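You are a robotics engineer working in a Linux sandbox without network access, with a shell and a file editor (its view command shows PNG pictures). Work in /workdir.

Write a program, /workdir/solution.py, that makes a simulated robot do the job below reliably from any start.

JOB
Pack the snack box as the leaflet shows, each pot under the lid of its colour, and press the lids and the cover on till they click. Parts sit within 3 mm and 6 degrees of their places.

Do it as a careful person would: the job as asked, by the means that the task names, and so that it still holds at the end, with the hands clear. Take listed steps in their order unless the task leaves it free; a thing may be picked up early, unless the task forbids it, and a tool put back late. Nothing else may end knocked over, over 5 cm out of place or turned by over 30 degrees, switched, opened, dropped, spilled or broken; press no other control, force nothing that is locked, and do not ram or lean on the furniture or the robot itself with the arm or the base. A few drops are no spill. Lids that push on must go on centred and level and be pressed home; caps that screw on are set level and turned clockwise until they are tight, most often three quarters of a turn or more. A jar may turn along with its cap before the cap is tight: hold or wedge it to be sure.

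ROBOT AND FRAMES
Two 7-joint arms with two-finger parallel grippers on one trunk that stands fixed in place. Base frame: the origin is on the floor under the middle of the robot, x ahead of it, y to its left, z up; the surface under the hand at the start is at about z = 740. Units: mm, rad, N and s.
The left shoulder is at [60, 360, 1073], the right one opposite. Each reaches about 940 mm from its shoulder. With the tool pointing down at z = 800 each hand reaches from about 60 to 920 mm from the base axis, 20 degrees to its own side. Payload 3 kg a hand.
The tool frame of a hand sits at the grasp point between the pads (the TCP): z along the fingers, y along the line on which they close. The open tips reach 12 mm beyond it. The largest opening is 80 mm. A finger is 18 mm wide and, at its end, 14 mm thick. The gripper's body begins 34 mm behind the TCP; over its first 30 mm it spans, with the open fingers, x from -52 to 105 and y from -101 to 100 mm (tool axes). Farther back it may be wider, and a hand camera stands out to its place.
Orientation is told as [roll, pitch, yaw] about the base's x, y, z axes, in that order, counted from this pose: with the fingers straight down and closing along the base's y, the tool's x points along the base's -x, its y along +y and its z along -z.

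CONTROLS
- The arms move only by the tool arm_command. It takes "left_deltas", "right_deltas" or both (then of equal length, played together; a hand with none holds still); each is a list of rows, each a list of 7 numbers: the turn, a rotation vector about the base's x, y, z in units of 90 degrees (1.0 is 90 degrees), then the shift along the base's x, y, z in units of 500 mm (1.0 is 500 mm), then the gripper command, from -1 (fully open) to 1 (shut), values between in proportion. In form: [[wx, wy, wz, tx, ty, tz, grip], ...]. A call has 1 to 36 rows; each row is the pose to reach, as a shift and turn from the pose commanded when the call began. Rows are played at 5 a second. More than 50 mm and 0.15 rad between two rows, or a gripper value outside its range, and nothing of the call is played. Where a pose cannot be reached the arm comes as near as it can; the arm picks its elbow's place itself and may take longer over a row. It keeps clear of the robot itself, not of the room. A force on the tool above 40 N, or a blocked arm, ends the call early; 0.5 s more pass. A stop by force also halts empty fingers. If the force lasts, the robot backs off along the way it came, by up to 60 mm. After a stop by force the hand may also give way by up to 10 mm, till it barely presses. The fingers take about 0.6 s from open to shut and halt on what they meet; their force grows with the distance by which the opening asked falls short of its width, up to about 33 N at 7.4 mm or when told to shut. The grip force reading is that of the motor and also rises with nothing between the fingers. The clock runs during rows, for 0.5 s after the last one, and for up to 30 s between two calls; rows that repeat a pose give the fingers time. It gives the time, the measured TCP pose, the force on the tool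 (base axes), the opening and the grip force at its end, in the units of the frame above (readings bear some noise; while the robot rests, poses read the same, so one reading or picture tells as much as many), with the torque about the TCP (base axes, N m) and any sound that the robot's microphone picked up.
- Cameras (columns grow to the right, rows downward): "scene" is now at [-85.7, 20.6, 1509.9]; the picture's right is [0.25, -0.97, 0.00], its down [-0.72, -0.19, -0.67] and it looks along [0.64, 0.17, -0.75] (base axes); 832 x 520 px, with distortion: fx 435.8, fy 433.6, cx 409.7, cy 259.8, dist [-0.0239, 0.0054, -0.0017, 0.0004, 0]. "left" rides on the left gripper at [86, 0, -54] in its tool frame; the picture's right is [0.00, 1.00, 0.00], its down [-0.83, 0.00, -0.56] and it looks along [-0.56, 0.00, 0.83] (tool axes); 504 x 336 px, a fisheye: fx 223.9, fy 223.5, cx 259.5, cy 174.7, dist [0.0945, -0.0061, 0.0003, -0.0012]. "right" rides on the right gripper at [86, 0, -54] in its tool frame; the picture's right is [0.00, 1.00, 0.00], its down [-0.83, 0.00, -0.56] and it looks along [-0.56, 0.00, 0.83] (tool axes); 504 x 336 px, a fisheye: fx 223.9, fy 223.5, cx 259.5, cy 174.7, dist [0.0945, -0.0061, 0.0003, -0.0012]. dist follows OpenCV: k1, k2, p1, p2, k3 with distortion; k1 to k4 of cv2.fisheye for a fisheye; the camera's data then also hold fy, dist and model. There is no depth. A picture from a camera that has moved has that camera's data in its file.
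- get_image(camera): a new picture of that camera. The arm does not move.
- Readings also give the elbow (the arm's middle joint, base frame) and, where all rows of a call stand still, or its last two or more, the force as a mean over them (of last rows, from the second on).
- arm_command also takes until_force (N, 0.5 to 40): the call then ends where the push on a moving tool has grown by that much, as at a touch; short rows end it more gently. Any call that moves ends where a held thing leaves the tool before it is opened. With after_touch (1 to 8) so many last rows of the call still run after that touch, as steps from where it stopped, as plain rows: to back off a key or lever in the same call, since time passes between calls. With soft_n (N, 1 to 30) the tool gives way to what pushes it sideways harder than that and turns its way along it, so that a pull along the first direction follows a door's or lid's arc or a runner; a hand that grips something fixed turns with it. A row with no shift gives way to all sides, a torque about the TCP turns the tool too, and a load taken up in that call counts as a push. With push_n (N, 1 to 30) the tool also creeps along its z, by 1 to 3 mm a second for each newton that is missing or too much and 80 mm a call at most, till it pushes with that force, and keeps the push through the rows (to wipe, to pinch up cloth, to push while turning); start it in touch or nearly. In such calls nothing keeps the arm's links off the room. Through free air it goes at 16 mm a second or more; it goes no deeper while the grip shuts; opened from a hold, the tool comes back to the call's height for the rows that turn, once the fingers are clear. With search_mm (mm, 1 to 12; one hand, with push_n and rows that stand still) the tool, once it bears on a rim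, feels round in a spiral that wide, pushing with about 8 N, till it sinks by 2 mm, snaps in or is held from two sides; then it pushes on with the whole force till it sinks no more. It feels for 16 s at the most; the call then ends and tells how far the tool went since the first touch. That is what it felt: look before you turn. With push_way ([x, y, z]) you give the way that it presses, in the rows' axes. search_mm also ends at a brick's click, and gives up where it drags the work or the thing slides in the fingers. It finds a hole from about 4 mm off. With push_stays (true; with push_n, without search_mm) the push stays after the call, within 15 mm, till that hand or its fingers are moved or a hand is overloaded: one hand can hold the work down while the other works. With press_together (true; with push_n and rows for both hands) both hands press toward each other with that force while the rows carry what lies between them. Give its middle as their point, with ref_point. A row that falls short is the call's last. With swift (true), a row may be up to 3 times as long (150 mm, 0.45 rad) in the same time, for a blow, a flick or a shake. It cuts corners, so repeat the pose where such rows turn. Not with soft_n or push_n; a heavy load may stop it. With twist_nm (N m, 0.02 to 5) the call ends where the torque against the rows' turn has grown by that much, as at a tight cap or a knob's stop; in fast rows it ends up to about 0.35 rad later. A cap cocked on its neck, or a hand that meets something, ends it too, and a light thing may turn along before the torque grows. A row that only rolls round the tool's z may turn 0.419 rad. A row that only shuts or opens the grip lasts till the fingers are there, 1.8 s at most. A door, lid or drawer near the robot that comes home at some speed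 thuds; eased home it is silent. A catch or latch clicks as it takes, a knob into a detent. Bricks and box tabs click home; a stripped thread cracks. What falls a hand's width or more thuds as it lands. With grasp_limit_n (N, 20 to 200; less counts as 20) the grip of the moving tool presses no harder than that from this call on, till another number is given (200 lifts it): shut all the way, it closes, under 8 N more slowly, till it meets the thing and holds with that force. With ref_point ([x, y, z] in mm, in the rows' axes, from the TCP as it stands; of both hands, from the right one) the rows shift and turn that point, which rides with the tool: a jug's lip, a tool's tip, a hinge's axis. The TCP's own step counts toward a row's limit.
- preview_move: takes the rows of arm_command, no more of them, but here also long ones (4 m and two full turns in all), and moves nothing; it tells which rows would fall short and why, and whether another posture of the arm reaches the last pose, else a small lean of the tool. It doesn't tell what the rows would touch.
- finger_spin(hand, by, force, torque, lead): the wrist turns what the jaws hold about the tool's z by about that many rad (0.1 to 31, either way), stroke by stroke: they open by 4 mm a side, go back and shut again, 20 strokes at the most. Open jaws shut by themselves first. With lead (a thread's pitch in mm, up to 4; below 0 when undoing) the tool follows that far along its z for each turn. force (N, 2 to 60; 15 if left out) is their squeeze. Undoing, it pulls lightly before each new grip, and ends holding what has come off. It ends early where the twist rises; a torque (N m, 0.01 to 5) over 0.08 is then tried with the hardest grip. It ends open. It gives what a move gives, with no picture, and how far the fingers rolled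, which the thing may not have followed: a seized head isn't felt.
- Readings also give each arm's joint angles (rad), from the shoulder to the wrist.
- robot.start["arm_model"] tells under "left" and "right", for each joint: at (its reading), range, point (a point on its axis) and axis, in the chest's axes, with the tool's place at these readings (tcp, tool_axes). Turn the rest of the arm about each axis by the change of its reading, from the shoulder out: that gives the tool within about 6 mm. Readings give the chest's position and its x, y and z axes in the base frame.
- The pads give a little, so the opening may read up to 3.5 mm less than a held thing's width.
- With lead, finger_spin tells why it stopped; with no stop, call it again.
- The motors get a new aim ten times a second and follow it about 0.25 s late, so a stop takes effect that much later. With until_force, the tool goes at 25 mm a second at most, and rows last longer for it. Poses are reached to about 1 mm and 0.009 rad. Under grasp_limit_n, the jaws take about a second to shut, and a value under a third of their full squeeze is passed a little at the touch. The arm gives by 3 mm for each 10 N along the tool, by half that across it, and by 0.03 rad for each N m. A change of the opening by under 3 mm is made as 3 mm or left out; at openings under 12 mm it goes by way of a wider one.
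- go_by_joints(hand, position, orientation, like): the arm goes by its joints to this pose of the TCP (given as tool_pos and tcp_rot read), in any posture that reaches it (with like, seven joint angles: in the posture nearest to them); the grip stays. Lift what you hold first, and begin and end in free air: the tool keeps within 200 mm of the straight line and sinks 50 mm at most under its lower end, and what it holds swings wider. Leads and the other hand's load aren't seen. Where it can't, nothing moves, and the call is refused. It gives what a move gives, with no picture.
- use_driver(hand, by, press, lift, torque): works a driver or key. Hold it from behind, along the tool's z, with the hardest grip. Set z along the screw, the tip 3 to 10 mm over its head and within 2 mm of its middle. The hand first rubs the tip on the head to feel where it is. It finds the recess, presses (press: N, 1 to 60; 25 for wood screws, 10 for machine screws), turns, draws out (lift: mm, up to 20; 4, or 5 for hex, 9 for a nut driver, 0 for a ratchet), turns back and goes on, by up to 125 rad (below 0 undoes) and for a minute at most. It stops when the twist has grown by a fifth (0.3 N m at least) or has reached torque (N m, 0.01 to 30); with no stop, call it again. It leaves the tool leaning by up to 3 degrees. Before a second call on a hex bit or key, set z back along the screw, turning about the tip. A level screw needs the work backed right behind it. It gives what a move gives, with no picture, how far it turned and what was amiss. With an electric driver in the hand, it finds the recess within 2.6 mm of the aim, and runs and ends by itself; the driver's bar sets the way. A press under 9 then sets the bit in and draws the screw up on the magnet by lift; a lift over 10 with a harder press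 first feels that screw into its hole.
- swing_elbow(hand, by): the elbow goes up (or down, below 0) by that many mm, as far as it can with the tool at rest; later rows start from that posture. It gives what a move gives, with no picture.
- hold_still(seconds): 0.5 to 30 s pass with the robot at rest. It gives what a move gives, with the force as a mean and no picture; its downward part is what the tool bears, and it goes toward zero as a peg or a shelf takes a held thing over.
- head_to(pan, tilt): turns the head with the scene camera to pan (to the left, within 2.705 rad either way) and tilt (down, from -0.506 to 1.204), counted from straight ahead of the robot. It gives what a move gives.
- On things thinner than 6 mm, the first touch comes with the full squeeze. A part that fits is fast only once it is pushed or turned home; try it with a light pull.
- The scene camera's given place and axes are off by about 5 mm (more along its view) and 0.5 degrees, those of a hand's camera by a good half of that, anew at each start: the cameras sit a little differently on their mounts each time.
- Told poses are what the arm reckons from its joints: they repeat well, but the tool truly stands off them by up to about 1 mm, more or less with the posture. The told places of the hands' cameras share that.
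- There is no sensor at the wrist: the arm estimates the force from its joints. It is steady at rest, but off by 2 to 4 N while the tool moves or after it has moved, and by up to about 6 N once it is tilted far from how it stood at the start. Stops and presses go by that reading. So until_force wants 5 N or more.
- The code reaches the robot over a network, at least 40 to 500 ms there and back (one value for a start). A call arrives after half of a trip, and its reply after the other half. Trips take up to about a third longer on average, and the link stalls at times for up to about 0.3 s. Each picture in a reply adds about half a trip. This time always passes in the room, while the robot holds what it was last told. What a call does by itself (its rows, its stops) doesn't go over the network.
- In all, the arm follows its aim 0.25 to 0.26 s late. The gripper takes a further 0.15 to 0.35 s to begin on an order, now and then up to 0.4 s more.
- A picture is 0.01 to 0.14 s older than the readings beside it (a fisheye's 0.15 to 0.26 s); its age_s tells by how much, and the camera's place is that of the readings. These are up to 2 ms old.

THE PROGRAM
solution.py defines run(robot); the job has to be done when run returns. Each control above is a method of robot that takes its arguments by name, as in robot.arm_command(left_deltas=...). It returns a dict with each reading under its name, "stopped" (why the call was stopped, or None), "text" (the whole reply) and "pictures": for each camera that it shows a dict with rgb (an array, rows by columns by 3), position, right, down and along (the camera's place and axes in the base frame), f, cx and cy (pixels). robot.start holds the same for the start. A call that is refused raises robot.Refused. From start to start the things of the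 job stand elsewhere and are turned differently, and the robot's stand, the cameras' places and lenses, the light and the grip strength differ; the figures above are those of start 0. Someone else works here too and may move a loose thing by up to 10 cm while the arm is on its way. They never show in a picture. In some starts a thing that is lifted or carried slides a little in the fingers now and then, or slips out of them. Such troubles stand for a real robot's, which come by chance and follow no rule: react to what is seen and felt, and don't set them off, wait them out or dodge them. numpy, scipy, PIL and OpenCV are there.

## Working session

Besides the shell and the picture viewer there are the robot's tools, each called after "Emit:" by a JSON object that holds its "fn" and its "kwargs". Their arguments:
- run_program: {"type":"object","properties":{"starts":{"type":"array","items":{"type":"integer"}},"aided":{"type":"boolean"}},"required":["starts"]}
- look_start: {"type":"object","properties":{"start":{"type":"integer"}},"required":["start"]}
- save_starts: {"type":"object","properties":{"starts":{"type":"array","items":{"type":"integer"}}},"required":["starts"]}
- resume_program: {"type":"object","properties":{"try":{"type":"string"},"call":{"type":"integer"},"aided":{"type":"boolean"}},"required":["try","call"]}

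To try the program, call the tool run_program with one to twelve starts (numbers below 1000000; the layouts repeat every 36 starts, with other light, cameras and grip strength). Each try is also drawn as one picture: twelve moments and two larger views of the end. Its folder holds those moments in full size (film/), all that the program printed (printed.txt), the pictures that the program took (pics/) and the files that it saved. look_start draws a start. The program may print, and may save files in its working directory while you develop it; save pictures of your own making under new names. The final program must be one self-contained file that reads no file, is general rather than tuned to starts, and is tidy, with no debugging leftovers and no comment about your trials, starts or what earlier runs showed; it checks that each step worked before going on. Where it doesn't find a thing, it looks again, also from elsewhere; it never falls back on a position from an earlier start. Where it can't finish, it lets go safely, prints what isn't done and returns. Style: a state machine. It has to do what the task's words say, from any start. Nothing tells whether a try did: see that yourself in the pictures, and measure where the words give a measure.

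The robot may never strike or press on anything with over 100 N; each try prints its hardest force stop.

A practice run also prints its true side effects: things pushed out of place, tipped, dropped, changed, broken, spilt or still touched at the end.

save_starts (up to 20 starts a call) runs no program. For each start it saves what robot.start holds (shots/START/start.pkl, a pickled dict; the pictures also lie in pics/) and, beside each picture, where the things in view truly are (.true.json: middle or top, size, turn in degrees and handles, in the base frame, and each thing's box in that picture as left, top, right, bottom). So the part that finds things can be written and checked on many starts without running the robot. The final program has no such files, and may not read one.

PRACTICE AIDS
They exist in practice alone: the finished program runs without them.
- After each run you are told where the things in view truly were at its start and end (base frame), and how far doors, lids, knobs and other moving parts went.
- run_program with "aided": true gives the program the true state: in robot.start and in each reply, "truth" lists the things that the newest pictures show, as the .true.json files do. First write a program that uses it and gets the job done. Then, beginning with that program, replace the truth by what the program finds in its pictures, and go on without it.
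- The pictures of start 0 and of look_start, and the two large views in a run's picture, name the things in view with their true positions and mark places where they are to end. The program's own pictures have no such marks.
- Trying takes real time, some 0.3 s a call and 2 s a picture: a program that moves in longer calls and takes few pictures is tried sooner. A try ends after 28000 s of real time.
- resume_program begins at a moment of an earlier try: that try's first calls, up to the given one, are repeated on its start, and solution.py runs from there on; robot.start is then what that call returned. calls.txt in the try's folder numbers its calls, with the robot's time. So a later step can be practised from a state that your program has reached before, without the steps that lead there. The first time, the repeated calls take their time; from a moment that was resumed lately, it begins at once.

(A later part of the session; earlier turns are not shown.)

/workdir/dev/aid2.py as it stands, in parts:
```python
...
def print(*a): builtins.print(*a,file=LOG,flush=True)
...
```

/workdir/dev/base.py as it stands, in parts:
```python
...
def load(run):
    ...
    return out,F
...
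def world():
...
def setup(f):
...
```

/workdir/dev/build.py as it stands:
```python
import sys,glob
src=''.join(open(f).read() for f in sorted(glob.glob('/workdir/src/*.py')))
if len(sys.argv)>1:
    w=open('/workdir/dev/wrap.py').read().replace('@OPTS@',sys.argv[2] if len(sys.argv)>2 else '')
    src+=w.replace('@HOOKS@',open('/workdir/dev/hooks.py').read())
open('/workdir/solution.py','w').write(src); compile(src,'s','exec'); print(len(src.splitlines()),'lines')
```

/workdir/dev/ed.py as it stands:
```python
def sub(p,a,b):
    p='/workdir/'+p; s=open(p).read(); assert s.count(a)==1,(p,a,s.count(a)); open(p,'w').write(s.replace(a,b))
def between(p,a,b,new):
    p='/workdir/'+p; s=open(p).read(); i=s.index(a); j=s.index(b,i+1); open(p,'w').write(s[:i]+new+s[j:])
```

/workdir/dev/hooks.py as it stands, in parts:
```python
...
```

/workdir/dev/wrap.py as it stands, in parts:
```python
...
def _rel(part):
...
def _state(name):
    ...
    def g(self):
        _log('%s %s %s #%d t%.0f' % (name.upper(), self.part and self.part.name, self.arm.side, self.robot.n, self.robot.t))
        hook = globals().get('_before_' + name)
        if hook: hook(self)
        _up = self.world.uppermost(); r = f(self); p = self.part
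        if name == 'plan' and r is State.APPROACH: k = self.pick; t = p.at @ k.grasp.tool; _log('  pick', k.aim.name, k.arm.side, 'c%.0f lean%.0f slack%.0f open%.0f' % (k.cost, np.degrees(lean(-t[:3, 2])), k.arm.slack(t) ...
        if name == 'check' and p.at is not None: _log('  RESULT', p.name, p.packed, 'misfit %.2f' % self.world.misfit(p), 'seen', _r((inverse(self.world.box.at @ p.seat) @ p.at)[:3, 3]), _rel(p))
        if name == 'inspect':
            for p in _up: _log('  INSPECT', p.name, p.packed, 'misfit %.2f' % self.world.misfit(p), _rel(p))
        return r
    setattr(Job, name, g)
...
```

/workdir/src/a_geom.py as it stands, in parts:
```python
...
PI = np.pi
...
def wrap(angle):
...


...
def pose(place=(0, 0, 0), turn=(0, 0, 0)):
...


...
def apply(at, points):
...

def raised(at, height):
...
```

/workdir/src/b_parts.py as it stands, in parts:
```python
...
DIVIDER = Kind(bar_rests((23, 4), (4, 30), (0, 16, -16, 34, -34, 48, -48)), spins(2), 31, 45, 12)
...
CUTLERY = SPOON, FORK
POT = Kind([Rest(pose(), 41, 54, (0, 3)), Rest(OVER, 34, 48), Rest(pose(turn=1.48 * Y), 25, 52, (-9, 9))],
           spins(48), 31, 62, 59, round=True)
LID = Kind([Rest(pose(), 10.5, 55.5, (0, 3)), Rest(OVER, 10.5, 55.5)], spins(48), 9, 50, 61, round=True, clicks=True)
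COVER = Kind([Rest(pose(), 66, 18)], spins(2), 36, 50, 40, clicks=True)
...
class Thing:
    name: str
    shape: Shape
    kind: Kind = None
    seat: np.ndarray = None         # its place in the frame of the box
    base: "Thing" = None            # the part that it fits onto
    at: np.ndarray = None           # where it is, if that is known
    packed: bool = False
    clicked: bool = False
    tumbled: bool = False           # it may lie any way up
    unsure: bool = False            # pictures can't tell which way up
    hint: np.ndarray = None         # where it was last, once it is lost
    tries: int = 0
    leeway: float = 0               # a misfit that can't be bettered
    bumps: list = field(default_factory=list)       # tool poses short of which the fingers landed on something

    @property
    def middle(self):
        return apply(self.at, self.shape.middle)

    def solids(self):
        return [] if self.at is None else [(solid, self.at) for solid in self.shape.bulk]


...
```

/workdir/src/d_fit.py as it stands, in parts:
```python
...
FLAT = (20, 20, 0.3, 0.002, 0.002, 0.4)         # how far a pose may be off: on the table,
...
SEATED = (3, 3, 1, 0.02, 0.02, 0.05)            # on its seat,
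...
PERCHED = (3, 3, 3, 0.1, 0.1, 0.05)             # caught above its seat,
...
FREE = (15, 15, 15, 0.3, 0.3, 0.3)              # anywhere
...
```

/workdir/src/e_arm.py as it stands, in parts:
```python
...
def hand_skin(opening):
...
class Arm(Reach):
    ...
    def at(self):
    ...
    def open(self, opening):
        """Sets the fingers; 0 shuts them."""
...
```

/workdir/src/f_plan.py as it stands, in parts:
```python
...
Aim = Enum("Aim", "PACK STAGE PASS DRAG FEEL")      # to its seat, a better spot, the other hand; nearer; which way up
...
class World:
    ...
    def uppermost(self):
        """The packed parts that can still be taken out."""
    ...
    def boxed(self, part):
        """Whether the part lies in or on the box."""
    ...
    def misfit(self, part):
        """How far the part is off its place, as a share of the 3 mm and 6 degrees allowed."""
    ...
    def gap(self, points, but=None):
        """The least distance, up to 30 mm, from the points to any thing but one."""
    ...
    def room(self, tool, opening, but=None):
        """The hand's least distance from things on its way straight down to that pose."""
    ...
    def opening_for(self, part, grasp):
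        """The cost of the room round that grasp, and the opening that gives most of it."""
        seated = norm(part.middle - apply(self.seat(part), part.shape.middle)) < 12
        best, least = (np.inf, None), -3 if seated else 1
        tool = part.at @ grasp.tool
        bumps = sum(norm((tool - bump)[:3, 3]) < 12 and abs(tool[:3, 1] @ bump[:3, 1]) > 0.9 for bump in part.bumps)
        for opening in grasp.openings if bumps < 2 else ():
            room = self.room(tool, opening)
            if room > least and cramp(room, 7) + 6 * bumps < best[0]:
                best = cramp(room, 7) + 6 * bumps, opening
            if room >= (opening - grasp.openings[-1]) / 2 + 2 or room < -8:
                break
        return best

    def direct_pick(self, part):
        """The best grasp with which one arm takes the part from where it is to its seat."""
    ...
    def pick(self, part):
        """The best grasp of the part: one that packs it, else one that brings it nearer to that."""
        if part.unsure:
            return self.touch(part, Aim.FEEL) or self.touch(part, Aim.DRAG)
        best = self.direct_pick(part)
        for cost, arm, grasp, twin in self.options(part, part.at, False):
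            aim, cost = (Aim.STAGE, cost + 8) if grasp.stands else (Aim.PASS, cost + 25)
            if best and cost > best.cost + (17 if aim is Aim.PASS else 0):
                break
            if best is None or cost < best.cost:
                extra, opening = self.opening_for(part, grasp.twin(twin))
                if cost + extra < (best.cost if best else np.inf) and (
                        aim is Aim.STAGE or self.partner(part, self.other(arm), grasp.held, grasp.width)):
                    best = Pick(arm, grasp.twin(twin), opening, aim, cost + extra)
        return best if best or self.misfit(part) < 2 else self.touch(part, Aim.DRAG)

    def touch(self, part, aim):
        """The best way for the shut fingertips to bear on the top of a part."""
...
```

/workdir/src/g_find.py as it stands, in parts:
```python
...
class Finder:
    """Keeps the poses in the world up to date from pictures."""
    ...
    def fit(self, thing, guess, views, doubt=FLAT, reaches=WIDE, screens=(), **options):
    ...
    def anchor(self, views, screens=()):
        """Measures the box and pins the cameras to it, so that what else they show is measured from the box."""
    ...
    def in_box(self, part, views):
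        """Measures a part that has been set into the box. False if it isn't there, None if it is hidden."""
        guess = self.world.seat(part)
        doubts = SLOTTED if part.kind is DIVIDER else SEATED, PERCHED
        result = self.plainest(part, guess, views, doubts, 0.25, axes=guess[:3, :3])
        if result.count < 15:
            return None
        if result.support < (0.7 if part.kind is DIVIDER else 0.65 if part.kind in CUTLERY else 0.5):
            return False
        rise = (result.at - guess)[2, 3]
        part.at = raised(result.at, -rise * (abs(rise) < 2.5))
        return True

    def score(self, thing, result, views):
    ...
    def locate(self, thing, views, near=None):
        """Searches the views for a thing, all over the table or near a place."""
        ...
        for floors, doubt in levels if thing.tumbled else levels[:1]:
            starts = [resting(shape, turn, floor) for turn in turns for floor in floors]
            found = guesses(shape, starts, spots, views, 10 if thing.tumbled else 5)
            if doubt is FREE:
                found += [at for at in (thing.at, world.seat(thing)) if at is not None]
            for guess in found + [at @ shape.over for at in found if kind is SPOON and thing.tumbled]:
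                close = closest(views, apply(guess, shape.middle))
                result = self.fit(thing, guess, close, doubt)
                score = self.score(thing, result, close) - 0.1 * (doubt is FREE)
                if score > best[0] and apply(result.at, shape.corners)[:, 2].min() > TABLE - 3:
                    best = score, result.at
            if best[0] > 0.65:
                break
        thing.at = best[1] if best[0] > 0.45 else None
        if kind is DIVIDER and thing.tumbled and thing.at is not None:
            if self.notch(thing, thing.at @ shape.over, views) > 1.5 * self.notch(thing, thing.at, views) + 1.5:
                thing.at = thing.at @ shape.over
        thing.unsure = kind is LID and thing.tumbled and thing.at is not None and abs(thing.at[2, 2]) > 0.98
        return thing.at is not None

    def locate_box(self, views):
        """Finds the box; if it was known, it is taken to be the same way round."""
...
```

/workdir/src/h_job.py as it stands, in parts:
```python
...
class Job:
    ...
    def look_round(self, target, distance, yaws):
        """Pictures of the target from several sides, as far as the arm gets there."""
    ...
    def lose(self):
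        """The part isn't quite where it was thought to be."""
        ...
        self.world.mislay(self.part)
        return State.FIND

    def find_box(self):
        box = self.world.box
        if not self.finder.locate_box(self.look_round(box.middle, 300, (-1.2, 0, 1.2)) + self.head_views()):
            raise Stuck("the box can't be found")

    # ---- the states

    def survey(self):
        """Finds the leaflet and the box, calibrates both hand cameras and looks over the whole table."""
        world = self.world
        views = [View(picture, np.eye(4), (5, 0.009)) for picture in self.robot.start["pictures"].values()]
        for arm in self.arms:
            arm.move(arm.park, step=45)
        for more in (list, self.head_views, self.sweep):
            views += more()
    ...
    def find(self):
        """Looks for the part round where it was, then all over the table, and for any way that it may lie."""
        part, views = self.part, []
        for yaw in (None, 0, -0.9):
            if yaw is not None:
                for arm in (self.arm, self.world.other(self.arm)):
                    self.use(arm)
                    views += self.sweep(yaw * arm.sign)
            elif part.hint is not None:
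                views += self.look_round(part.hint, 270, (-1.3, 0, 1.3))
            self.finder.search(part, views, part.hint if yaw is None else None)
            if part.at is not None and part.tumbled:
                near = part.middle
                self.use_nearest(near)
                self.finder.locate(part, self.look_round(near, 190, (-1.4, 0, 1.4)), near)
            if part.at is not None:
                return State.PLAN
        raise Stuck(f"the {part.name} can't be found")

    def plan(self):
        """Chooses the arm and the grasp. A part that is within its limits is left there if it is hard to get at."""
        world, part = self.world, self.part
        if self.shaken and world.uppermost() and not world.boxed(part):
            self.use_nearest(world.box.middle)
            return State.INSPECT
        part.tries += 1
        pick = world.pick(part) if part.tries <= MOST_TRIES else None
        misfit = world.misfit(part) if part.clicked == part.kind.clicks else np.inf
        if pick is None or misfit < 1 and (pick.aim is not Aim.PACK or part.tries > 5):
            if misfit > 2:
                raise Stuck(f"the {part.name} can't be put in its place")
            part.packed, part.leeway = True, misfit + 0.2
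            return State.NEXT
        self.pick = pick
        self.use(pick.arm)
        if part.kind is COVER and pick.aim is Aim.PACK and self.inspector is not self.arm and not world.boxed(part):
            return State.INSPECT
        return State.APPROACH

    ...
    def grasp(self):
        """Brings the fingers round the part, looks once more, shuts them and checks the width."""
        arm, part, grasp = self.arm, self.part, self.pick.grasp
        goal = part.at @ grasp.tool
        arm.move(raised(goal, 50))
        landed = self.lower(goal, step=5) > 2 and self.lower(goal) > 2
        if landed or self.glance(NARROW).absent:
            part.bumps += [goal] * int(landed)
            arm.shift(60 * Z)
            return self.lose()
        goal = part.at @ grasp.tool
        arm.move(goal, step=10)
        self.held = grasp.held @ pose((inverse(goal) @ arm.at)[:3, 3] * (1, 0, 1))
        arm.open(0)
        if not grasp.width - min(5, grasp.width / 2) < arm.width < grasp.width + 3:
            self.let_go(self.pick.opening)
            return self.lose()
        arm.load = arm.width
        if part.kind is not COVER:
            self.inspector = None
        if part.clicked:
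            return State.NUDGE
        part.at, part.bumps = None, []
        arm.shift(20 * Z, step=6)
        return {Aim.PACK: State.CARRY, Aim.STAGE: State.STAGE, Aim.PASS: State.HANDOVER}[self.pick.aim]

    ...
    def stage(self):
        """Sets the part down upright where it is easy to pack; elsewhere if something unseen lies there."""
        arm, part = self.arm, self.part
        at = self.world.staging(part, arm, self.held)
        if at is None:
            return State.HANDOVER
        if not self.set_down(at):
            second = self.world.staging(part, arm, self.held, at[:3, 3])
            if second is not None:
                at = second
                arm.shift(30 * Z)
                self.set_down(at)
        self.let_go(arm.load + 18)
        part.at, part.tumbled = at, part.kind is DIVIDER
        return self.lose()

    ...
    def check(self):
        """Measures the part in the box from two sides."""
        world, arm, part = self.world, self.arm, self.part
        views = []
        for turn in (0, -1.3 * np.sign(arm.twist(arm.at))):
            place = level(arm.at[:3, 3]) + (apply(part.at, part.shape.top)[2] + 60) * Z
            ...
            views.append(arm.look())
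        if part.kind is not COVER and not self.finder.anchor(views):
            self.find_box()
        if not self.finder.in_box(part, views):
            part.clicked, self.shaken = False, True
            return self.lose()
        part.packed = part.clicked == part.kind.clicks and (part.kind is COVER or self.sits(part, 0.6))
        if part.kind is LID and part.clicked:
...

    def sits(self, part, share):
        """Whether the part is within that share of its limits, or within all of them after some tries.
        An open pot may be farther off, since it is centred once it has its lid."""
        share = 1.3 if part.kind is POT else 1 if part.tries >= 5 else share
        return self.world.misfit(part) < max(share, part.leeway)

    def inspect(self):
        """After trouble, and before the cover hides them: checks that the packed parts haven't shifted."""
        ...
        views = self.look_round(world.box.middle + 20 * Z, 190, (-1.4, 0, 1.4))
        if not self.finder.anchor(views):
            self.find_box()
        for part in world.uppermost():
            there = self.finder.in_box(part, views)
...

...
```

```bash
cd /workdir; cat > dev/t33.py <<'EOF'
exec(open('/workdir/dev/base.py').read())
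for run in sys.argv[1:]:
  for d in sorted(glob.glob(f'/workdir/runs/{run}*')):
    try: V,F=load(d.split('/')[-1])
    except Exception: continue
    seen=set(); out=[]
    for k,f in enumerate(F):
        if f[0] in('fork','spoon') and not f[6] and len(f[1])>=2 and (f[0],tuple(f[1])) not in seen:
            seen.add((f[0],tuple(f[1]))); W,t=setup(f); fd=Finder(W)
            vs=[copy.copy(V[i]) for i in f[1]]
            for v,c in zip(vs,f[5]): v.at,v.doubt=c,np.full(6,1e-5)
            seat=W.box.at@t.seat; r=[]
            for q in (0,1,3):
                g=seat@pose(6*Z,q*PI/2*X)@pose(-6*Z)
                if q: g=raised(g,1)
                x=fd.fit(t,g,vs,SEATED if not q else PERCHED,axes=seat[:3,:3]); r.append(x.support)
            T={}
            for w in V[:f[1][-1]+1]: T.update(w.T)
            out.append('%s%.2f/%.2f%s'%(f[0][0],r[0],max(r[1:]),'(t%d)'%T[f[0]]['tilt'] if f[0] in T and T[f[0]]['tilt']>3 else ''))
    print(d.split('/')[-1],' '.join(out),flush=True); del V,F
EOF
python3 dev/t33.py 027 029
```

```text
027_start0 s0.90/0.77 s0.90/0.69 f0.87/0.69(t180) f0.87/0.68(t180) s0.92/0.62 f0.79/0.69(t180) s0.89/0.64 f0.83/0.70(t180) s0.91/0.70 f0.82/0.72(t180) s0.92/0.64 f0.81/0.66(t180) s0.92/0.59 f0.79/0.66(t180) s0.89/0.60 f0.80/0.69(t180)
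027_start30 s0.94/0.74
027_start31 s0.92/0.64 s0.91/0.61 f0.60/0.95(t90) s0.87/0.57 f0.50/0.81(t90) f0.58/0.96(t90) f0.59/0.94(t90) s0.87/0.59 f0.55/0.94(t90) s0.88/0.56 f0.46/0.85(t90) f0.57/0.96(t90) s0.82/0.56 f0.53/0.92(t90) f0.59/0.95(t90) s0.88/0.55 f0.49/0.86(t90) f0.57/0.96(t90) s0.87/0.62 f0.53/0.92(t90) s0.89/0.64 f0.50/0.91(t90) f0.58/0.95(t90) s0.90/0.63 f0.53/0.88(t90) s0.89/0.63 f0.52/0.90(t90) s0.87/0.56 f0.43/0.86(t90) f0.57/0.95(t90) s0.89/0.61 f0.52/0.88(t90)
027_start32 
027_start33 s0.88/0.53 s0.89/0.72 f0.81/0.75 s0.81/0.71 f0.83/0.69 s0.82/0.74 f0.80/0.77 s0.83/0.72 f0.82/0.72 s0.85/0.73 f0.82/0.72 s0.82/0.75 f0.82/0.76 s0.84/0.72 f0.83/0.77 s0.82/0.72 f0.85/0.71 s0.81/0.66 f0.86/0.73 s0.80/0.73 f0.86/0.73
027_start34 s0.88/0.67 s0.82/0.66 f0.81/0.57 s0.85/0.63 f0.80/0.46 s0.79/0.63 f0.69/0.52 s0.85/0.58 f0.74/0.56 s0.85/0.65 f0.69/0.53 s0.79/0.59 f0.72/0.51 s0.82/0.60 f0.71/0.55 s0.83/0.63 f0.73/0.57 s0.85/0.59 f0.72/0.56
029_start30 s0.96/0.77 s0.86/0.55 f0.80/0.68 f0.82/0.67 f0.83/0.68 f0.84/0.66 s0.85/0.56 f0.62/0.56
029_start31 s0.95/0.59 s0.83/0.57
029_start32 s0.94/0.72 s0.84/0.57 f0.86/0.73 s0.81/0.59 f0.66/0.68 s0.82/0.59 f0.70/0.65
```

```bash
cd /workdir; cat > /tmp/e3.py <<'EOF'
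exec(open('/workdir/dev/ed.py').read())
p='src/g_find.py'
sub(p,'''        if result.support < (0.7 if part.kind is DIVIDER else 0.65 if part.kind in CUTLERY else 0.5):
            return False
''','''        if result.support < (0.7 if part.kind is DIVIDER else 0.5):
            return False
        for rest in part.kind.rests[1:3] if part.kind in CUTLERY else ():
            on_side = guess @ pose(7 * Z) @ rest.turn @ pose(-6 * Z)
            if self.fit(part, on_side, views, PERCHED, axes=guess[:3, :3]).support > result.support + 0.18:
                return False
''')
sub(p,'''                score = self.score(thing, result, close) - 0.1 * (doubt is FREE)
''','''                score = self.score(thing, result, close) - 0.1 * (doubt is FREE)
                if thing.tumbled and world.gap(apply(result.at, shape.skin), thing) < -1.5:
                    score -= 0.1 * (doubt is FLAT) + 0.03
''')
sub(p,'''        thing.unsure = kind is LID and thing.tumbled and thing.at is not None and abs(thing.at[2, 2]) > 0.98
''','''        thing.unsure = kind is LID and thing.tumbled and thing.at is not None
        if thing.unsure and thing.at[2, 2] < 0:
            thing.at = thing.at @ shape.over
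''')
p='src/f_plan.py'
sub(p,'''        if part.unsure:
            return self.touch(part, Aim.FEEL) or self.touch(part, Aim.DRAG)
        best = self.direct_pick(part)
''','''        if part.unsure and part.at[2, 2] > 0.98:
            return self.touch(part, Aim.FEEL) or self.touch(part, Aim.DRAG)
        best = None if part.unsure else self.direct_pick(part)
''')
between(p,'''        for opening in grasp.openings if bumps < 2 else ():''','''            room = self.room(tool, opening)''','''        if bumps > 1 or self.gap(apply(tool, hand_skin(grasp.width + 2)), part) < -2.5:
            return best
        for opening in grasp.openings + ((part.kind.release,) if seated and grasp.plain else ()):
''')
sub('src/b_parts.py','''    tries: int = 0
''','''    tries: int = 0
    checks: int = 0                 # how often it has been measured on its seat
''')
p='src/h_job.py'
sub(p,'''    # ---- the states
''','''    def measure_box(self, views):
        if not self.finder.anchor(views):
            self.find_box()

    # ---- the states
''')
sub(p,'''                self.finder.locate(part, self.look_round(near, 190, (-1.4, 0, 1.4)), near)
''','''                close = self.look_round(near, 190, (-1.4, 0, 1.4))
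                if part.kind is not COVER and self.world.boxed(part):
                    self.measure_box(close)
                self.finder.locate(part, close, near)
''')
sub(p,'''        if part.kind is not COVER and not self.finder.anchor(views):
            self.find_box()
''','''        if part.kind is not COVER:
            self.measure_box(views)
''')
sub(p,'''        if not self.finder.anchor(views):
            self.find_box()
        for part in world.uppermost():''','''        self.measure_box(views)
        for part in world.uppermost():''')
sub(p,"(pick.aim is not Aim.PACK or part.tries > 5)","(pick.aim is not Aim.PACK or part.checks > 5)")
sub(p,"part.at, part.tumbled = at, part.kind is DIVIDER\n","part.at, part.tumbled = at, part.kind is DIVIDER or part.unsure\n")
sub(p,'''        if not self.finder.in_box(part, views):
            part.clicked, self.shaken = False, True
            return self.lose()
''','''        part.checks += 1
        if not self.finder.in_box(part, views):
            part.clicked, self.shaken = False, True
            return self.lose()
        part.unsure = part.kind is LID and not part.clicked
''')
between(p,'    def sits(','    def inspect(','''    def sits(self, part, share):
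        """Whether the part is within that share of its limits, which grows as it is set in again and again.
        An open pot may be farther off, since it is centred once it has its lid."""
        share = 1.3 if part.kind is POT else min(1, share + 0.07 * (part.checks - 1))
        return self.world.misfit(part) < max(share, part.leeway)

''')
sub('dev/wrap.py',"p.packed, 'misfit %.2f' % self.world.misfit(p), _rel(p))\n        return r","p.packed, 'LOST' if p.at is None else 'misfit %.2f' % self.world.misfit(p), _rel(p))\n        return r")
EOF
python3 /tmp/e3.py; cd dev; python3 plan36.py 2>&1 | cut -c1-220 | grep -v '^[0-9]* [0-9]*s $'
```

```text
0 22s spoon: DRAG l c7 ln43 sk0 x-20 sl14 rm24 | red pot: STAGE r c9 ln0 sk0 x-0 sl137 rm11 ->98 | green pot: STAGE r c11 ln15 sk0 x-0 sl24 rm11 ->154 | yellow pot: STAGE l c11 ln15 sk0 x0 sl29 rm11 ->184 | green lid: ST
1 3s spoon: PACK l c10 ln0 sk0 x8 sl3 rm7
3 4s yellow divider: PACK r c18 ln30 sk0 x50 sl2 rm2 | fork: STAGE l c22 ln41 sk26 x10 sl15 rm7 ->255
4 3s fork: STAGE l c12 ln30 sk0 x-14 sl31 rm11 ->151
5 7s spoon: DRAG l c8 ln43 sk0 x2 sl9 rm13 | red lid: STAGE r c9 ln0 sk0 x-0 sl116 rm11 ->139
7 7s red lid: STAGE r c11 ln15 sk0 x0 sl32 rm11 ->115 | green lid: STAGE r c11 ln15 sk0 x-0 sl36 rm11 ->69
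8 5s spoon: STAGE l c15 ln15 sk0 x-47 sl11 rm11 ->209 | green lid: STAGE r c11 ln15 sk0 x-0 sl30 rm11 ->87 | purple lid: STAGE r c18 ln41 sk0 x-3 sl18 rm2 ->215
9 4s spoon: STAGE l c24 ln41 sk46 x-22 sl15 rm7 ->167
10 6s spoon: STAGE l c16 ln30 sk26 x-18 sl64 rm6 ->314 | red lid: STAGE r c8 ln0 sk0 x-0 sl318 rm11 ->37
11 3s fork: STAGE l c13 ln15 sk0 x-47 sl108 rm8 ->105
12 8s yellow lid: STAGE r c14 ln30 sk0 x-1 sl26 rm4 ->170
13 5s yellow divider: PACK l c15 ln8 sk8 x-34 sl19 rm4 | spoon: STAGE l c20 ln41 sk26 x-19 sl11 rm9 ->299
15 3s fork: STAGE l c10 ln0 sk0 x-16 sl183 rm5 ->18
17 7s ice pack: STAGE l c13 ln30 sk0 x-22 sl21 rm11 ->211 | fork: STAGE l c19 ln30 sk26 x-14 sl17 rm9 ->174 | red lid: STAGE r c13 ln41 sk0 x-1 sl30 rm7 ->190
18 6s red lid: STAGE r c9 ln0 sk0 x0 sl118 rm11 ->38 | yellow lid: STAGE r c10 ln0 sk0 x0 sl41 rm11 ->132
20 5s red lid: STAGE r c11 ln15 sk0 x1 sl31 rm11 ->152
21 7s yellow divider: PACK l c17 ln11 sk11 x16 sl7 rm3 | red pot: STAGE r c11 ln15 sk0 x0 sl24 rm11 ->184 | yellow pot: STAGE r c17 ln41 sk0 x1 sl10 rm8 ->219
23 4s fork: STAGE l c14 ln15 sk0 x-47 sl19 rm11 ->195
24 5s spoon: STAGE l c13 ln30 sk0 x-18 sl33 rm11 ->225 | red lid: STAGE r c12 ln15 sk0 x1 sl19 rm11 ->172
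25 3s ice pack: STAGE l c12 ln15 sk0 x21 sl24 rm11 ->185
26 6s spoon: PACK l c10 ln0 sk0 x-46 sl1 rm11 | red pot: STAGE r c11 ln15 sk0 x1 sl37 rm11 ->148
27 3s green lid: STAGE r c16 ln41 sk0 x-5 sl15 rm9 ->196
28 3s ice pack: STAGE l c16 ln30 sk0 x-44 sl13 rm11 ->238
29 5s spoon: STAGE l c18 ln41 sk26 x-19 sl100 rm6 ->332
30 4s green lid: PACK l c9 ln0 sk0 x2 sl0 rm6 | yellow lid: STAGE r c11 ln15 sk0 x-1 sl48 rm11 ->101
31 5s yellow lid: STAGE r c10 ln0 sk0 x0 sl97 rm11 ->69
33 3s spoon: STAGE l c17 ln41 sk0 x-49 sl16 rm11 ->212
34 5s yellow divider: PACK l c10 ln8 sk8 x16 sl25 rm4 | fork: STAGE l c22 ln41 sk46 x-14 sl17 rm7 ->199
```

```bash
cd /workdir; cat > /tmp/e4.py <<'EOF'
exec(open('/workdir/dev/ed.py').read())
between('src/g_find.py','''                score = self.score(thing, result, close) - 0.1 * (doubt is FREE)''','''                if score > best[0] and''','''                sunk = thing.tumbled and doubt is FLAT and world.gap(apply(result.at, shape.skin), thing) < -1.5
                score = self.score(thing, result, close) - 0.1 * (doubt is FREE) - 0.13 * sunk
''')
EOF
python3 /tmp/e4.py; : > dev/hooks.py; python3 dev/build.py dev; python3 -c "import ast;ast.parse(open('solution.py').read())"
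```

```text
2009 lines
```

Emit:
{"fn": "run_program", "kwargs": {"starts": [108,111,113,117,118,121]}}

```text
start 108: the program ran to its end; ended at 1023 s after 464 calls; force stops 0; side effects: none; picture: runs/030_start108/film.png
truly, at the start (base frame, mm): teal snack box middle [617.0, 211.0, 757.0], turned -94.0 degrees; white divider middle [751.0, 222.0, 759.0], turned -84.0 degrees; yellow divider middle [795.0, 227.0, 759.0], turned -84.0 degrees; ice pack middle [808.0, 382.0, 763.0], turned 19.0 degrees; green toddler spoon middle [904.0, 605.0, 746.0], turned -136.0 degrees; orange toddler fork middle [800.0, 585.0, 746.0], turned -173.0 degrees; red snack pot middle [705.0, -218.0, 762.0], turned 54.0 degrees; green snack pot middle [832.0, -81.0, 762.0], turned 99.0 degrees; yellow snack pot middle [824.0, 77.0, 762.0], turned 81.0 degrees; purple snack pot middle [474.0, 62.0, 762.0], turned -39.0 degrees; red pot lid middle [478.0, 153.0, 745.0], turned -178.0 degrees; green pot lid middle [818.0, -249.0, 745.0], turned -178.0 degrees; yellow pot lid middle [704.0, -32.0, 745.0], turned -115.0 degrees; purple pot lid middle [510.0, -201.0, 745.0], turned -136.0 degrees; snack box cover middle [593.0, 460.0, 776.0], turned -172.0 degrees
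truly, at the end (base frame, mm): teal snack box middle [617.0, 209.0, 757.0], turned -93.0 degrees; white divider middle [620.0, 258.0, 759.0], turned -93.0 degrees; yellow divider middle [620.0, 258.0, 759.0], turned -3.0 degrees; ice pack middle [616.0, 178.0, 767.0], turned 87.0 degrees; green toddler spoon middle [613.0, 146.0, 774.0], turned -93.0 degrees; orange toddler fork middle [612.0, 113.0, 774.0], turned -93.0 degrees; red snack pot middle [653.0, 289.0, 766.0], turned 103.0 degrees; green snack pot middle [648.0, 222.0, 766.0], turned 121.0 degrees; yellow snack pot middle [592.0, 292.0, 766.0], turned -146.0 degrees; purple snack pot middle [586.0, 227.0, 766.0], turned -12.0 degrees; red pot lid middle [653.0, 289.0, 786.0], turned -129.0 degrees; green pot lid middle [648.0, 222.0, 786.0], turned 132.0 degrees; yellow pot lid middle [592.0, 292.0, 786.0], turned -88.0 degrees; purple pot lid middle [586.0, 227.0, 786.0], turned -94.0 degrees; snack box cover middle [617.0, 209.0, 795.0], turned 87.0 degrees
The box is packed and closed.

start 111: the program ran to its end; ended at 867 s after 418 calls; force stops 0; side effects: none; picture: runs/030_start111/film.png
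truly, at the start (base frame, mm): teal snack box middle [589.0, 126.0, 757.0], turned 25.0 degrees; white divider middle [798.0, 63.0, 759.0], turned -107.0 degrees; yellow divider middle [840.0, 51.0, 759.0], turned -107.0 degrees; ice pack middle [810.0, 287.0, 763.0], turned -40.0 degrees; green toddler spoon middle [798.0, 455.0, 746.0], turned 148.0 degrees; orange toddler fork middle [928.0, 386.0, 746.0], turned 143.0 degrees; red snack pot middle [491.0, -48.0, 762.0], turned 77.0 degrees; green snack pot middle [433.0, -183.0, 762.0], turned 145.0 degrees; yellow snack pot middle [559.0, -340.0, 762.0], turned 100.0 degrees; purple snack pot middle [595.0, -140.0, 762.0], turned 23.0 degrees; red pot lid middle [714.0, -163.0, 745.0], turned -179.0 degrees; green pot lid middle [719.0, -43.0, 745.0], turned -107.0 degrees; yellow pot lid middle [754.0, -310.0, 745.0], turned -152.0 degrees; purple pot lid middle [596.0, -441.0, 745.0], turned -172.0 degrees; snack box cover middle [588.0, 383.0, 776.0], turned -90.0 degrees
truly, at the end (base frame, mm): teal snack box middle [588.0, 132.0, 757.0], turned 26.0 degrees; white divider middle [544.0, 111.0, 759.0], turned -154.0 degrees; yellow divider middle [544.0, 111.0, 759.0], turned -64.0 degrees; ice pack middle [616.0, 147.0, 767.0], turned 26.0 degrees; green toddler spoon middle [646.0, 160.0, 774.0], turned 26.0 degrees; orange toddler fork middle [673.0, 176.0, 774.0], turned 27.0 degrees; red snack pot middle [501.0, 123.0, 766.0], turned 96.0 degrees; green snack pot middle [560.0, 154.0, 766.0], turned 134.0 degrees; yellow snack pot middle [529.0, 69.0, 766.0], turned 142.0 degrees; purple snack pot middle [587.0, 97.0, 766.0], turned 20.0 degrees; red pot lid middle [501.0, 123.0, 786.0],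 turned -160.0 degrees; green pot lid middle [560.0, 154.0, 786.0], turned -6.0 degrees; yellow pot lid middle [529.0, 69.0, 786.0], turned -137.0 degrees; purple pot lid middle [587.0, 97.0, 786.0], turned -145.0 degrees; snack box cover middle [588.0, 132.0, 795.0], turned -154.0 degrees
The box is packed and closed.

start 113: the program ran to its end; ended at 948 s after 450 calls; force stops 0; side effects: none; picture: runs/030_start113/film.png
truly, at the start (base frame, mm): teal snack box middle [600.0, 140.0, 757.0], turned -93.0 degrees; white divider middle [732.0, 160.0, 759.0], turned -84.0 degrees; yellow divider middle [775.0, 165.0, 759.0], turned -84.0 degrees; ice pack middle [710.0, 317.0, 763.0], turned -105.0 degrees; green toddler spoon middle [937.0, 443.0, 746.0], turned -8.0 degrees; orange toddler fork middle [806.0, 409.0, 746.0], turned 96.0 degrees; red snack pot middle [467.0, -86.0, 762.0], turned 81.0 degrees; green snack pot middle [613.0, -220.0, 762.0], turned -112.0 degrees; yellow snack pot middle [564.0, -38.0, 762.0], turned 110.0 degrees; purple snack pot middle [478.0, 39.0, 762.0], turned 77.0 degrees; red pot lid middle [728.0, -252.0, 745.0], turned -62.0 degrees; green pot lid middle [652.0, -42.0, 745.0], turned 24.0 degrees; yellow pot lid middle [751.0, -110.0, 745.0], turned 115.0 degrees; purple pot lid middle [562.0, -328.0, 745.0], turned -38.0 degrees; snack box cover middle [476.0, 456.0, 776.0], turned -125.0 degrees; small drainer middle [753.0, 162.0, 746.0], turned -84.0 degrees
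truly, at the end (base frame, mm): teal snack box middle [602.0, 140.0, 757.0], turned -92.0 degrees; white divider middle [605.0, 189.0, 759.0], turned -92.0 degrees; yellow divider middle [605.0, 189.0, 759.0], turned -2.0 degrees; ice pack middle [601.0, 109.0, 767.0], turned -92.0 degrees; green toddler spoon middle [597.0, 77.0, 774.0], turned -92.0 degrees; orange toddler fork middle [598.0, 44.0, 774.0], turned -93.0 degrees; red snack pot middle [636.0, 221.0, 766.0], turned 138.0 degrees; green snack pot middle [634.0, 154.0, 766.0], turned -85.0 degrees; yellow snack pot middle [576.0, 223.0, 766.0], turned 160.0 degrees; purple snack pot middle [572.0, 158.0, 766.0], turned 104.0 degrees; red pot lid middle [636.0, 221.0, 786.0], turned -19.0 degrees; green pot lid middle [634.0, 154.0, 786.0], turned -7.0 degrees; yellow pot lid middle [576.0, 223.0, 786.0], turned 90.0 degrees; purple pot lid middle [572.0, 158.0, 786.0], turned 35.0 degrees; snack box cover middle [602.0, 140.0, 795.0], turned 88.0 degrees
The box is packed and closed.

start 117: the program ran to its end; ended at 755 s after 380 calls; force stops 0; side effects: none; picture: runs/030_start117/film.png
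truly, at the start (base frame, mm): teal snack box middle [495.0, 262.0, 757.0], turned 116.0 degrees; white divider middle [693.0, 129.0, 759.0], turned -97.0 degrees; yellow divider middle [737.0, 124.0, 759.0], turned -97.0 degrees; ice pack middle [734.0, 334.0, 763.0], turned -69.0 degrees; green toddler spoon middle [881.0, 438.0, 746.0], turned -16.0 degrees; orange toddler fork middle [788.0, 546.0, 746.0], turned 6.0 degrees; red snack pot middle [575.0, -28.0, 762.0], turned 101.0 degrees; green snack pot middle [451.0, 19.0, 762.0], turned 175.0 degrees; yellow snack pot middle [580.0, 71.0, 762.0], turned -92.0 degrees; purple snack pot middle [561.0, -308.0, 762.0], turned -102.0 degrees; red pot lid middle [794.0, -275.0, 745.0], turned -63.0 degrees; green pot lid middle [692.0, -227.0, 745.0], turned 78.0 degrees; yellow pot lid middle [734.0, -31.0, 745.0], turned -126.0 degrees; purple pot lid middle [553.0, -119.0, 745.0], turned -86.0 degrees; snack box cover middle [598.0, 562.0, 776.0], turned -173.0 degrees; small drainer middle [715.0, 126.0, 746.0], turned -97.0 degrees
truly, at the end (base frame, mm): teal snack box middle [498.0, 263.0, 757.0], turned 116.0 degrees; white divider middle [519.0, 219.0, 759.0], turned -64.0 degrees; yellow divider middle [519.0, 219.0, 759.0], turned -154.0 degrees; ice pack middle [486.0, 292.0, 767.0], turned -64.0 degrees; green toddler spoon middle [471.0, 320.0, 774.0], turned 116.0 degrees; orange toddler fork middle [455.0, 349.0, 774.0], turned 116.0 degrees; red snack pot middle [506.0, 175.0, 766.0], turned 106.0 degrees; green snack pot middle [478.0, 234.0, 766.0], turned 179.0 degrees; yellow snack pot middle [561.0, 203.0, 766.0], turned -118.0 degrees; purple snack pot middle [533.0, 261.0, 766.0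], turned -75.0 degrees; red pot lid middle [506.0, 175.0, 786.0], turned 38.0 degrees; green pot lid middle [478.0, 234.0, 786.0], turned 96.0 degrees; yellow pot lid middle [561.0, 203.0, 786.0], turned -130.0 degrees; purple pot lid middle [533.0, 261.0, 786.0], turned -23.0 degrees; snack box cover middle [498.0, 263.0, 795.0], turned 116.0 degrees
The box is packed and closed.

start 118: the program ran to its end; ended at 975 s after 432 calls; force stops 0; side effects: none; picture: runs/030_start118/film.png
truly, at the start (base frame, mm): teal snack box middle [595.0, 150.0, 757.0], turned -90.0 degrees; white divider middle [743.0, 90.0, 759.0], turned -81.0 degrees; yellow divider middle [786.0, 97.0, 759.0], turned -81.0 degrees; ice pack middle [720.0, 574.0, 763.0], turned -137.0 degrees; green toddler spoon middle [790.0, 254.0, 746.0], turned 3.0 degrees; orange toddler fork middle [807.0, 479.0, 746.0], turned 82.0 degrees; red snack pot middle [453.0, 187.0, 762.0], turned 164.0 degrees; green snack pot middle [565.0, -44.0, 762.0], turned 3.0 degrees; yellow snack pot middle [407.0, -100.0, 762.0], turned 165.0 degrees; purple snack pot middle [681.0, -28.0, 762.0], turned -66.0 degrees; red pot lid middle [526.0, -310.0, 745.0], turned 118.0 degrees; green pot lid middle [651.0, -197.0, 745.0], turned -56.0 degrees; yellow pot lid middle [796.0, -102.0, 745.0], turned -91.0 degrees; purple pot lid middle [760.0, -228.0, 745.0], turned -131.0 degrees; snack box cover middle [599.0, 399.0, 776.0], turned -7.0 degrees; small drainer middle [764.0, 94.0, 746.0], turned -81.0 degrees
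truly, at the end (base frame, mm): teal snack box middle [595.0, 152.0, 757.0], turned -90.0 degrees; white divider middle [595.0, 201.0, 759.0], turned -90.0 degrees; yellow divider middle [595.0, 201.0, 759.0], turned 0.0 degrees; ice pack middle [596.0, 120.0, 767.0], turned -90.0 degrees; green toddler spoon middle [595.0, 88.0, 774.0], turned -90.0 degrees; orange toddler fork middle [595.0, 56.0, 774.0], turned -90.0 degrees; red snack pot middle [627.0, 234.0, 766.0], turned -159.0 degrees; green snack pot middle [627.0, 168.0, 766.0], turned 10.0 degrees; yellow snack pot middle [565.0, 233.0, 766.0], turned -144.0 degrees; purple snack pot middle [564.0, 170.0, 766.0], turned -42.0 degrees; red pot lid middle [627.0, 234.0, 786.0], turned 148.0 degrees; green pot lid middle [627.0, 168.0, 786.0], turned -65.0 degrees; yellow pot lid middle [565.0, 233.0, 786.0], turned -76.0 degrees; purple pot lid middle [564.0, 170.0, 786.0], turned -64.0 degrees; snack box cover middle [595.0, 152.0, 795.0], turned -90.0 degrees
The box is packed and closed.

start 121: the program ran to its end; ended at 1215 s after 555 calls; force stops 0; side effects: none; picture: runs/030_start121/film.png
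truly, at the start (base frame, mm): teal snack box middle [649.0, 12.0, 757.0], turned -87.0 degrees; white divider middle [779.0, 50.0, 759.0], turned -77.0 degrees; yellow divider middle [822.0, 60.0, 759.0], turned -77.0 degrees; ice pack middle [633.0, 223.0, 763.0], turned -105.0 degrees; green toddler spoon middle [901.0, 325.0, 746.0], turned -14.0 degrees; orange toddler fork middle [816.0, 300.0, 746.0], turned 179.0 degrees; red snack pot middle [516.0, 110.0, 762.0], turned 166.0 degrees; green snack pot middle [567.0, -220.0, 762.0], turned 130.0 degrees; yellow snack pot middle [515.0, -93.0, 762.0], turned 99.0 degrees; purple snack pot middle [803.0, -104.0, 762.0], turned 55.0 degrees; red pot lid middle [702.0, -231.0, 745.0], turned -159.0 degrees; green pot lid middle [417.0, -225.0, 745.0], turned -13.0 degrees; yellow pot lid middle [834.0, -344.0, 745.0], turned 162.0 degrees; purple pot lid middle [563.0, -421.0, 745.0], turned 68.0 degrees; snack box cover middle [645.0, 418.0, 776.0], turned 114.0 degrees
truly, at the end (base frame, mm): teal snack box middle [653.0, 15.0, 757.0], turned -87.0 degrees; white divider middle [651.0, 64.0, 759.0], turned -87.0 degrees; yellow divider middle [651.0, 64.0, 759.0], turned -177.0 degrees; ice pack middle [656.0, -17.0, 767.0], turned -87.0 degrees; green toddler spoon middle [658.0, -48.0, 774.0], turned -86.0 degrees; orange toddler fork middle [660.0, -81.0, 774.0], turned -86.0 degrees; red snack pot middle [680.0, 99.0, 766.0], turned -153.0 degrees; green snack pot middle [684.0, 32.0, 766.0], turned 148.0 degrees; yellow snack pot middle [619.0, 95.0, 766.0], turned 58.0 degrees; purple snack pot middle [621.0, 29.0, 766.0], turned 46.0 degrees; red pot lid middle [680.0, 99.0, 786.0], turned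 -79.0 degrees; green pot lid middle [684.0, 32.0, 786.0], turned -25.0 degrees; yellow pot lid middle [619.0, 95.0, 786.0], turned 166.0 degrees; purple pot lid middle [621.0, 29.0, 786.0], turned 164.0 degrees; snack box cover middle [653.0, 15.0, 795.0], turned 93.0 degrees
The box is packed and closed.
```

```bash
cd /workdir; ls runs/030_start108 | head -20; cat runs/030_start108/printed.txt; tail -n 3 runs/030_start108/calls.txt; python3 dev/sum.py 030
```

```text
calls.txt
film
film.png
log.pkl
log.txt
pics
printed.txt
solution.py
The box is packed and closed.
462 1018.6 s arm_command
463 1018.8 s get_image
464 1022.6 s arm_command
030_start108 
  yd: PAl 0 ins 29 14 -0 -0 0.09 
  spo: DRllean43 dra 0 fin loc+ STllean30 -0 sta -0 fin loc+ PAl -0 ins -0 0.10 
  Non: fin real 839 cpu 51
030_start111 
  ip: PAl -0 ins 24 23 22 20 -1 0.42 
  gl: PAr -0 ins 2 pre 2 snap@21.1 unw BAD 0.64 PAl -0 nud -0 0.38 
  yl: PAr fin loc+ PAr -1 ins 2 pre 2 snap@17.2 0.34 
  Non: fin real 718 cpu 29
030_start113 
  yd: PAl -0 ins 30 14 -0 -0 0.03 
  spo: DRllean43 dra -0 fin loc+ PAl -0 ins 3 BAD 0.61 
  for: PAl fin loc+ PAl 0 ins 1 0.47 
  gl: PAr 0 SLIP rec fin loc+ loc+ see unw FEr unw fee 1 PAr -0 ins 2 pre 2 snap@16.0 unw 0.25 
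  Non: fin real 781 cpu 37
030_start117 
  yd: PAl 0 ins 30 21 -0 -0 0.11 
  spo: STllean41 0 fin loc+ PAl 0 ins 1 0.14 
  Non: fin real 623 cpu 26
030_start118 
  yp: PAl -0 fin loc+ PAl 0 ins 0 0.56 
  rl: STr 0 sta -0 fin unw loc+ PAl -0 ins 2 pre 2 snap@19.3 0.43 
  pl: PAr 0 ins 2 pre 2 snap@22.9 unw BAD 0.69 PAllean1 -0 nud 0 0.36 
  Non: fin real 804 cpu 33
030_start121 
  yd: PAllean8 -1 ins 33 24 18 13 13 33 32 13 13 13 28 28 27 27 26 26 25 26 25 13 24 24 13 13 13 sta 4 fin loc+ loc+ see unw PAl 0 ins 30 14 0 0 0.11 
  spo: STllean41 -0 sta 10 0 fin loc+ PAl -0 ins 0 0.38 
  for: PAl 0 ins -0 BAD 0.67 PAr -0 ins 0 0.36 
  rp: PAl fin loc+ PAl 0 ins -1 0.23 
  pl: PAr -0 ins 2 pre 3 snap@14.4 BAD 0.81 PAl -0 nud 0 BAD 1.21 PAllean1 0 nud 1 BAD 1.29 PAllean1 -0 nud 1 0.32 
  Non: fin real 1046 cpu 42
```

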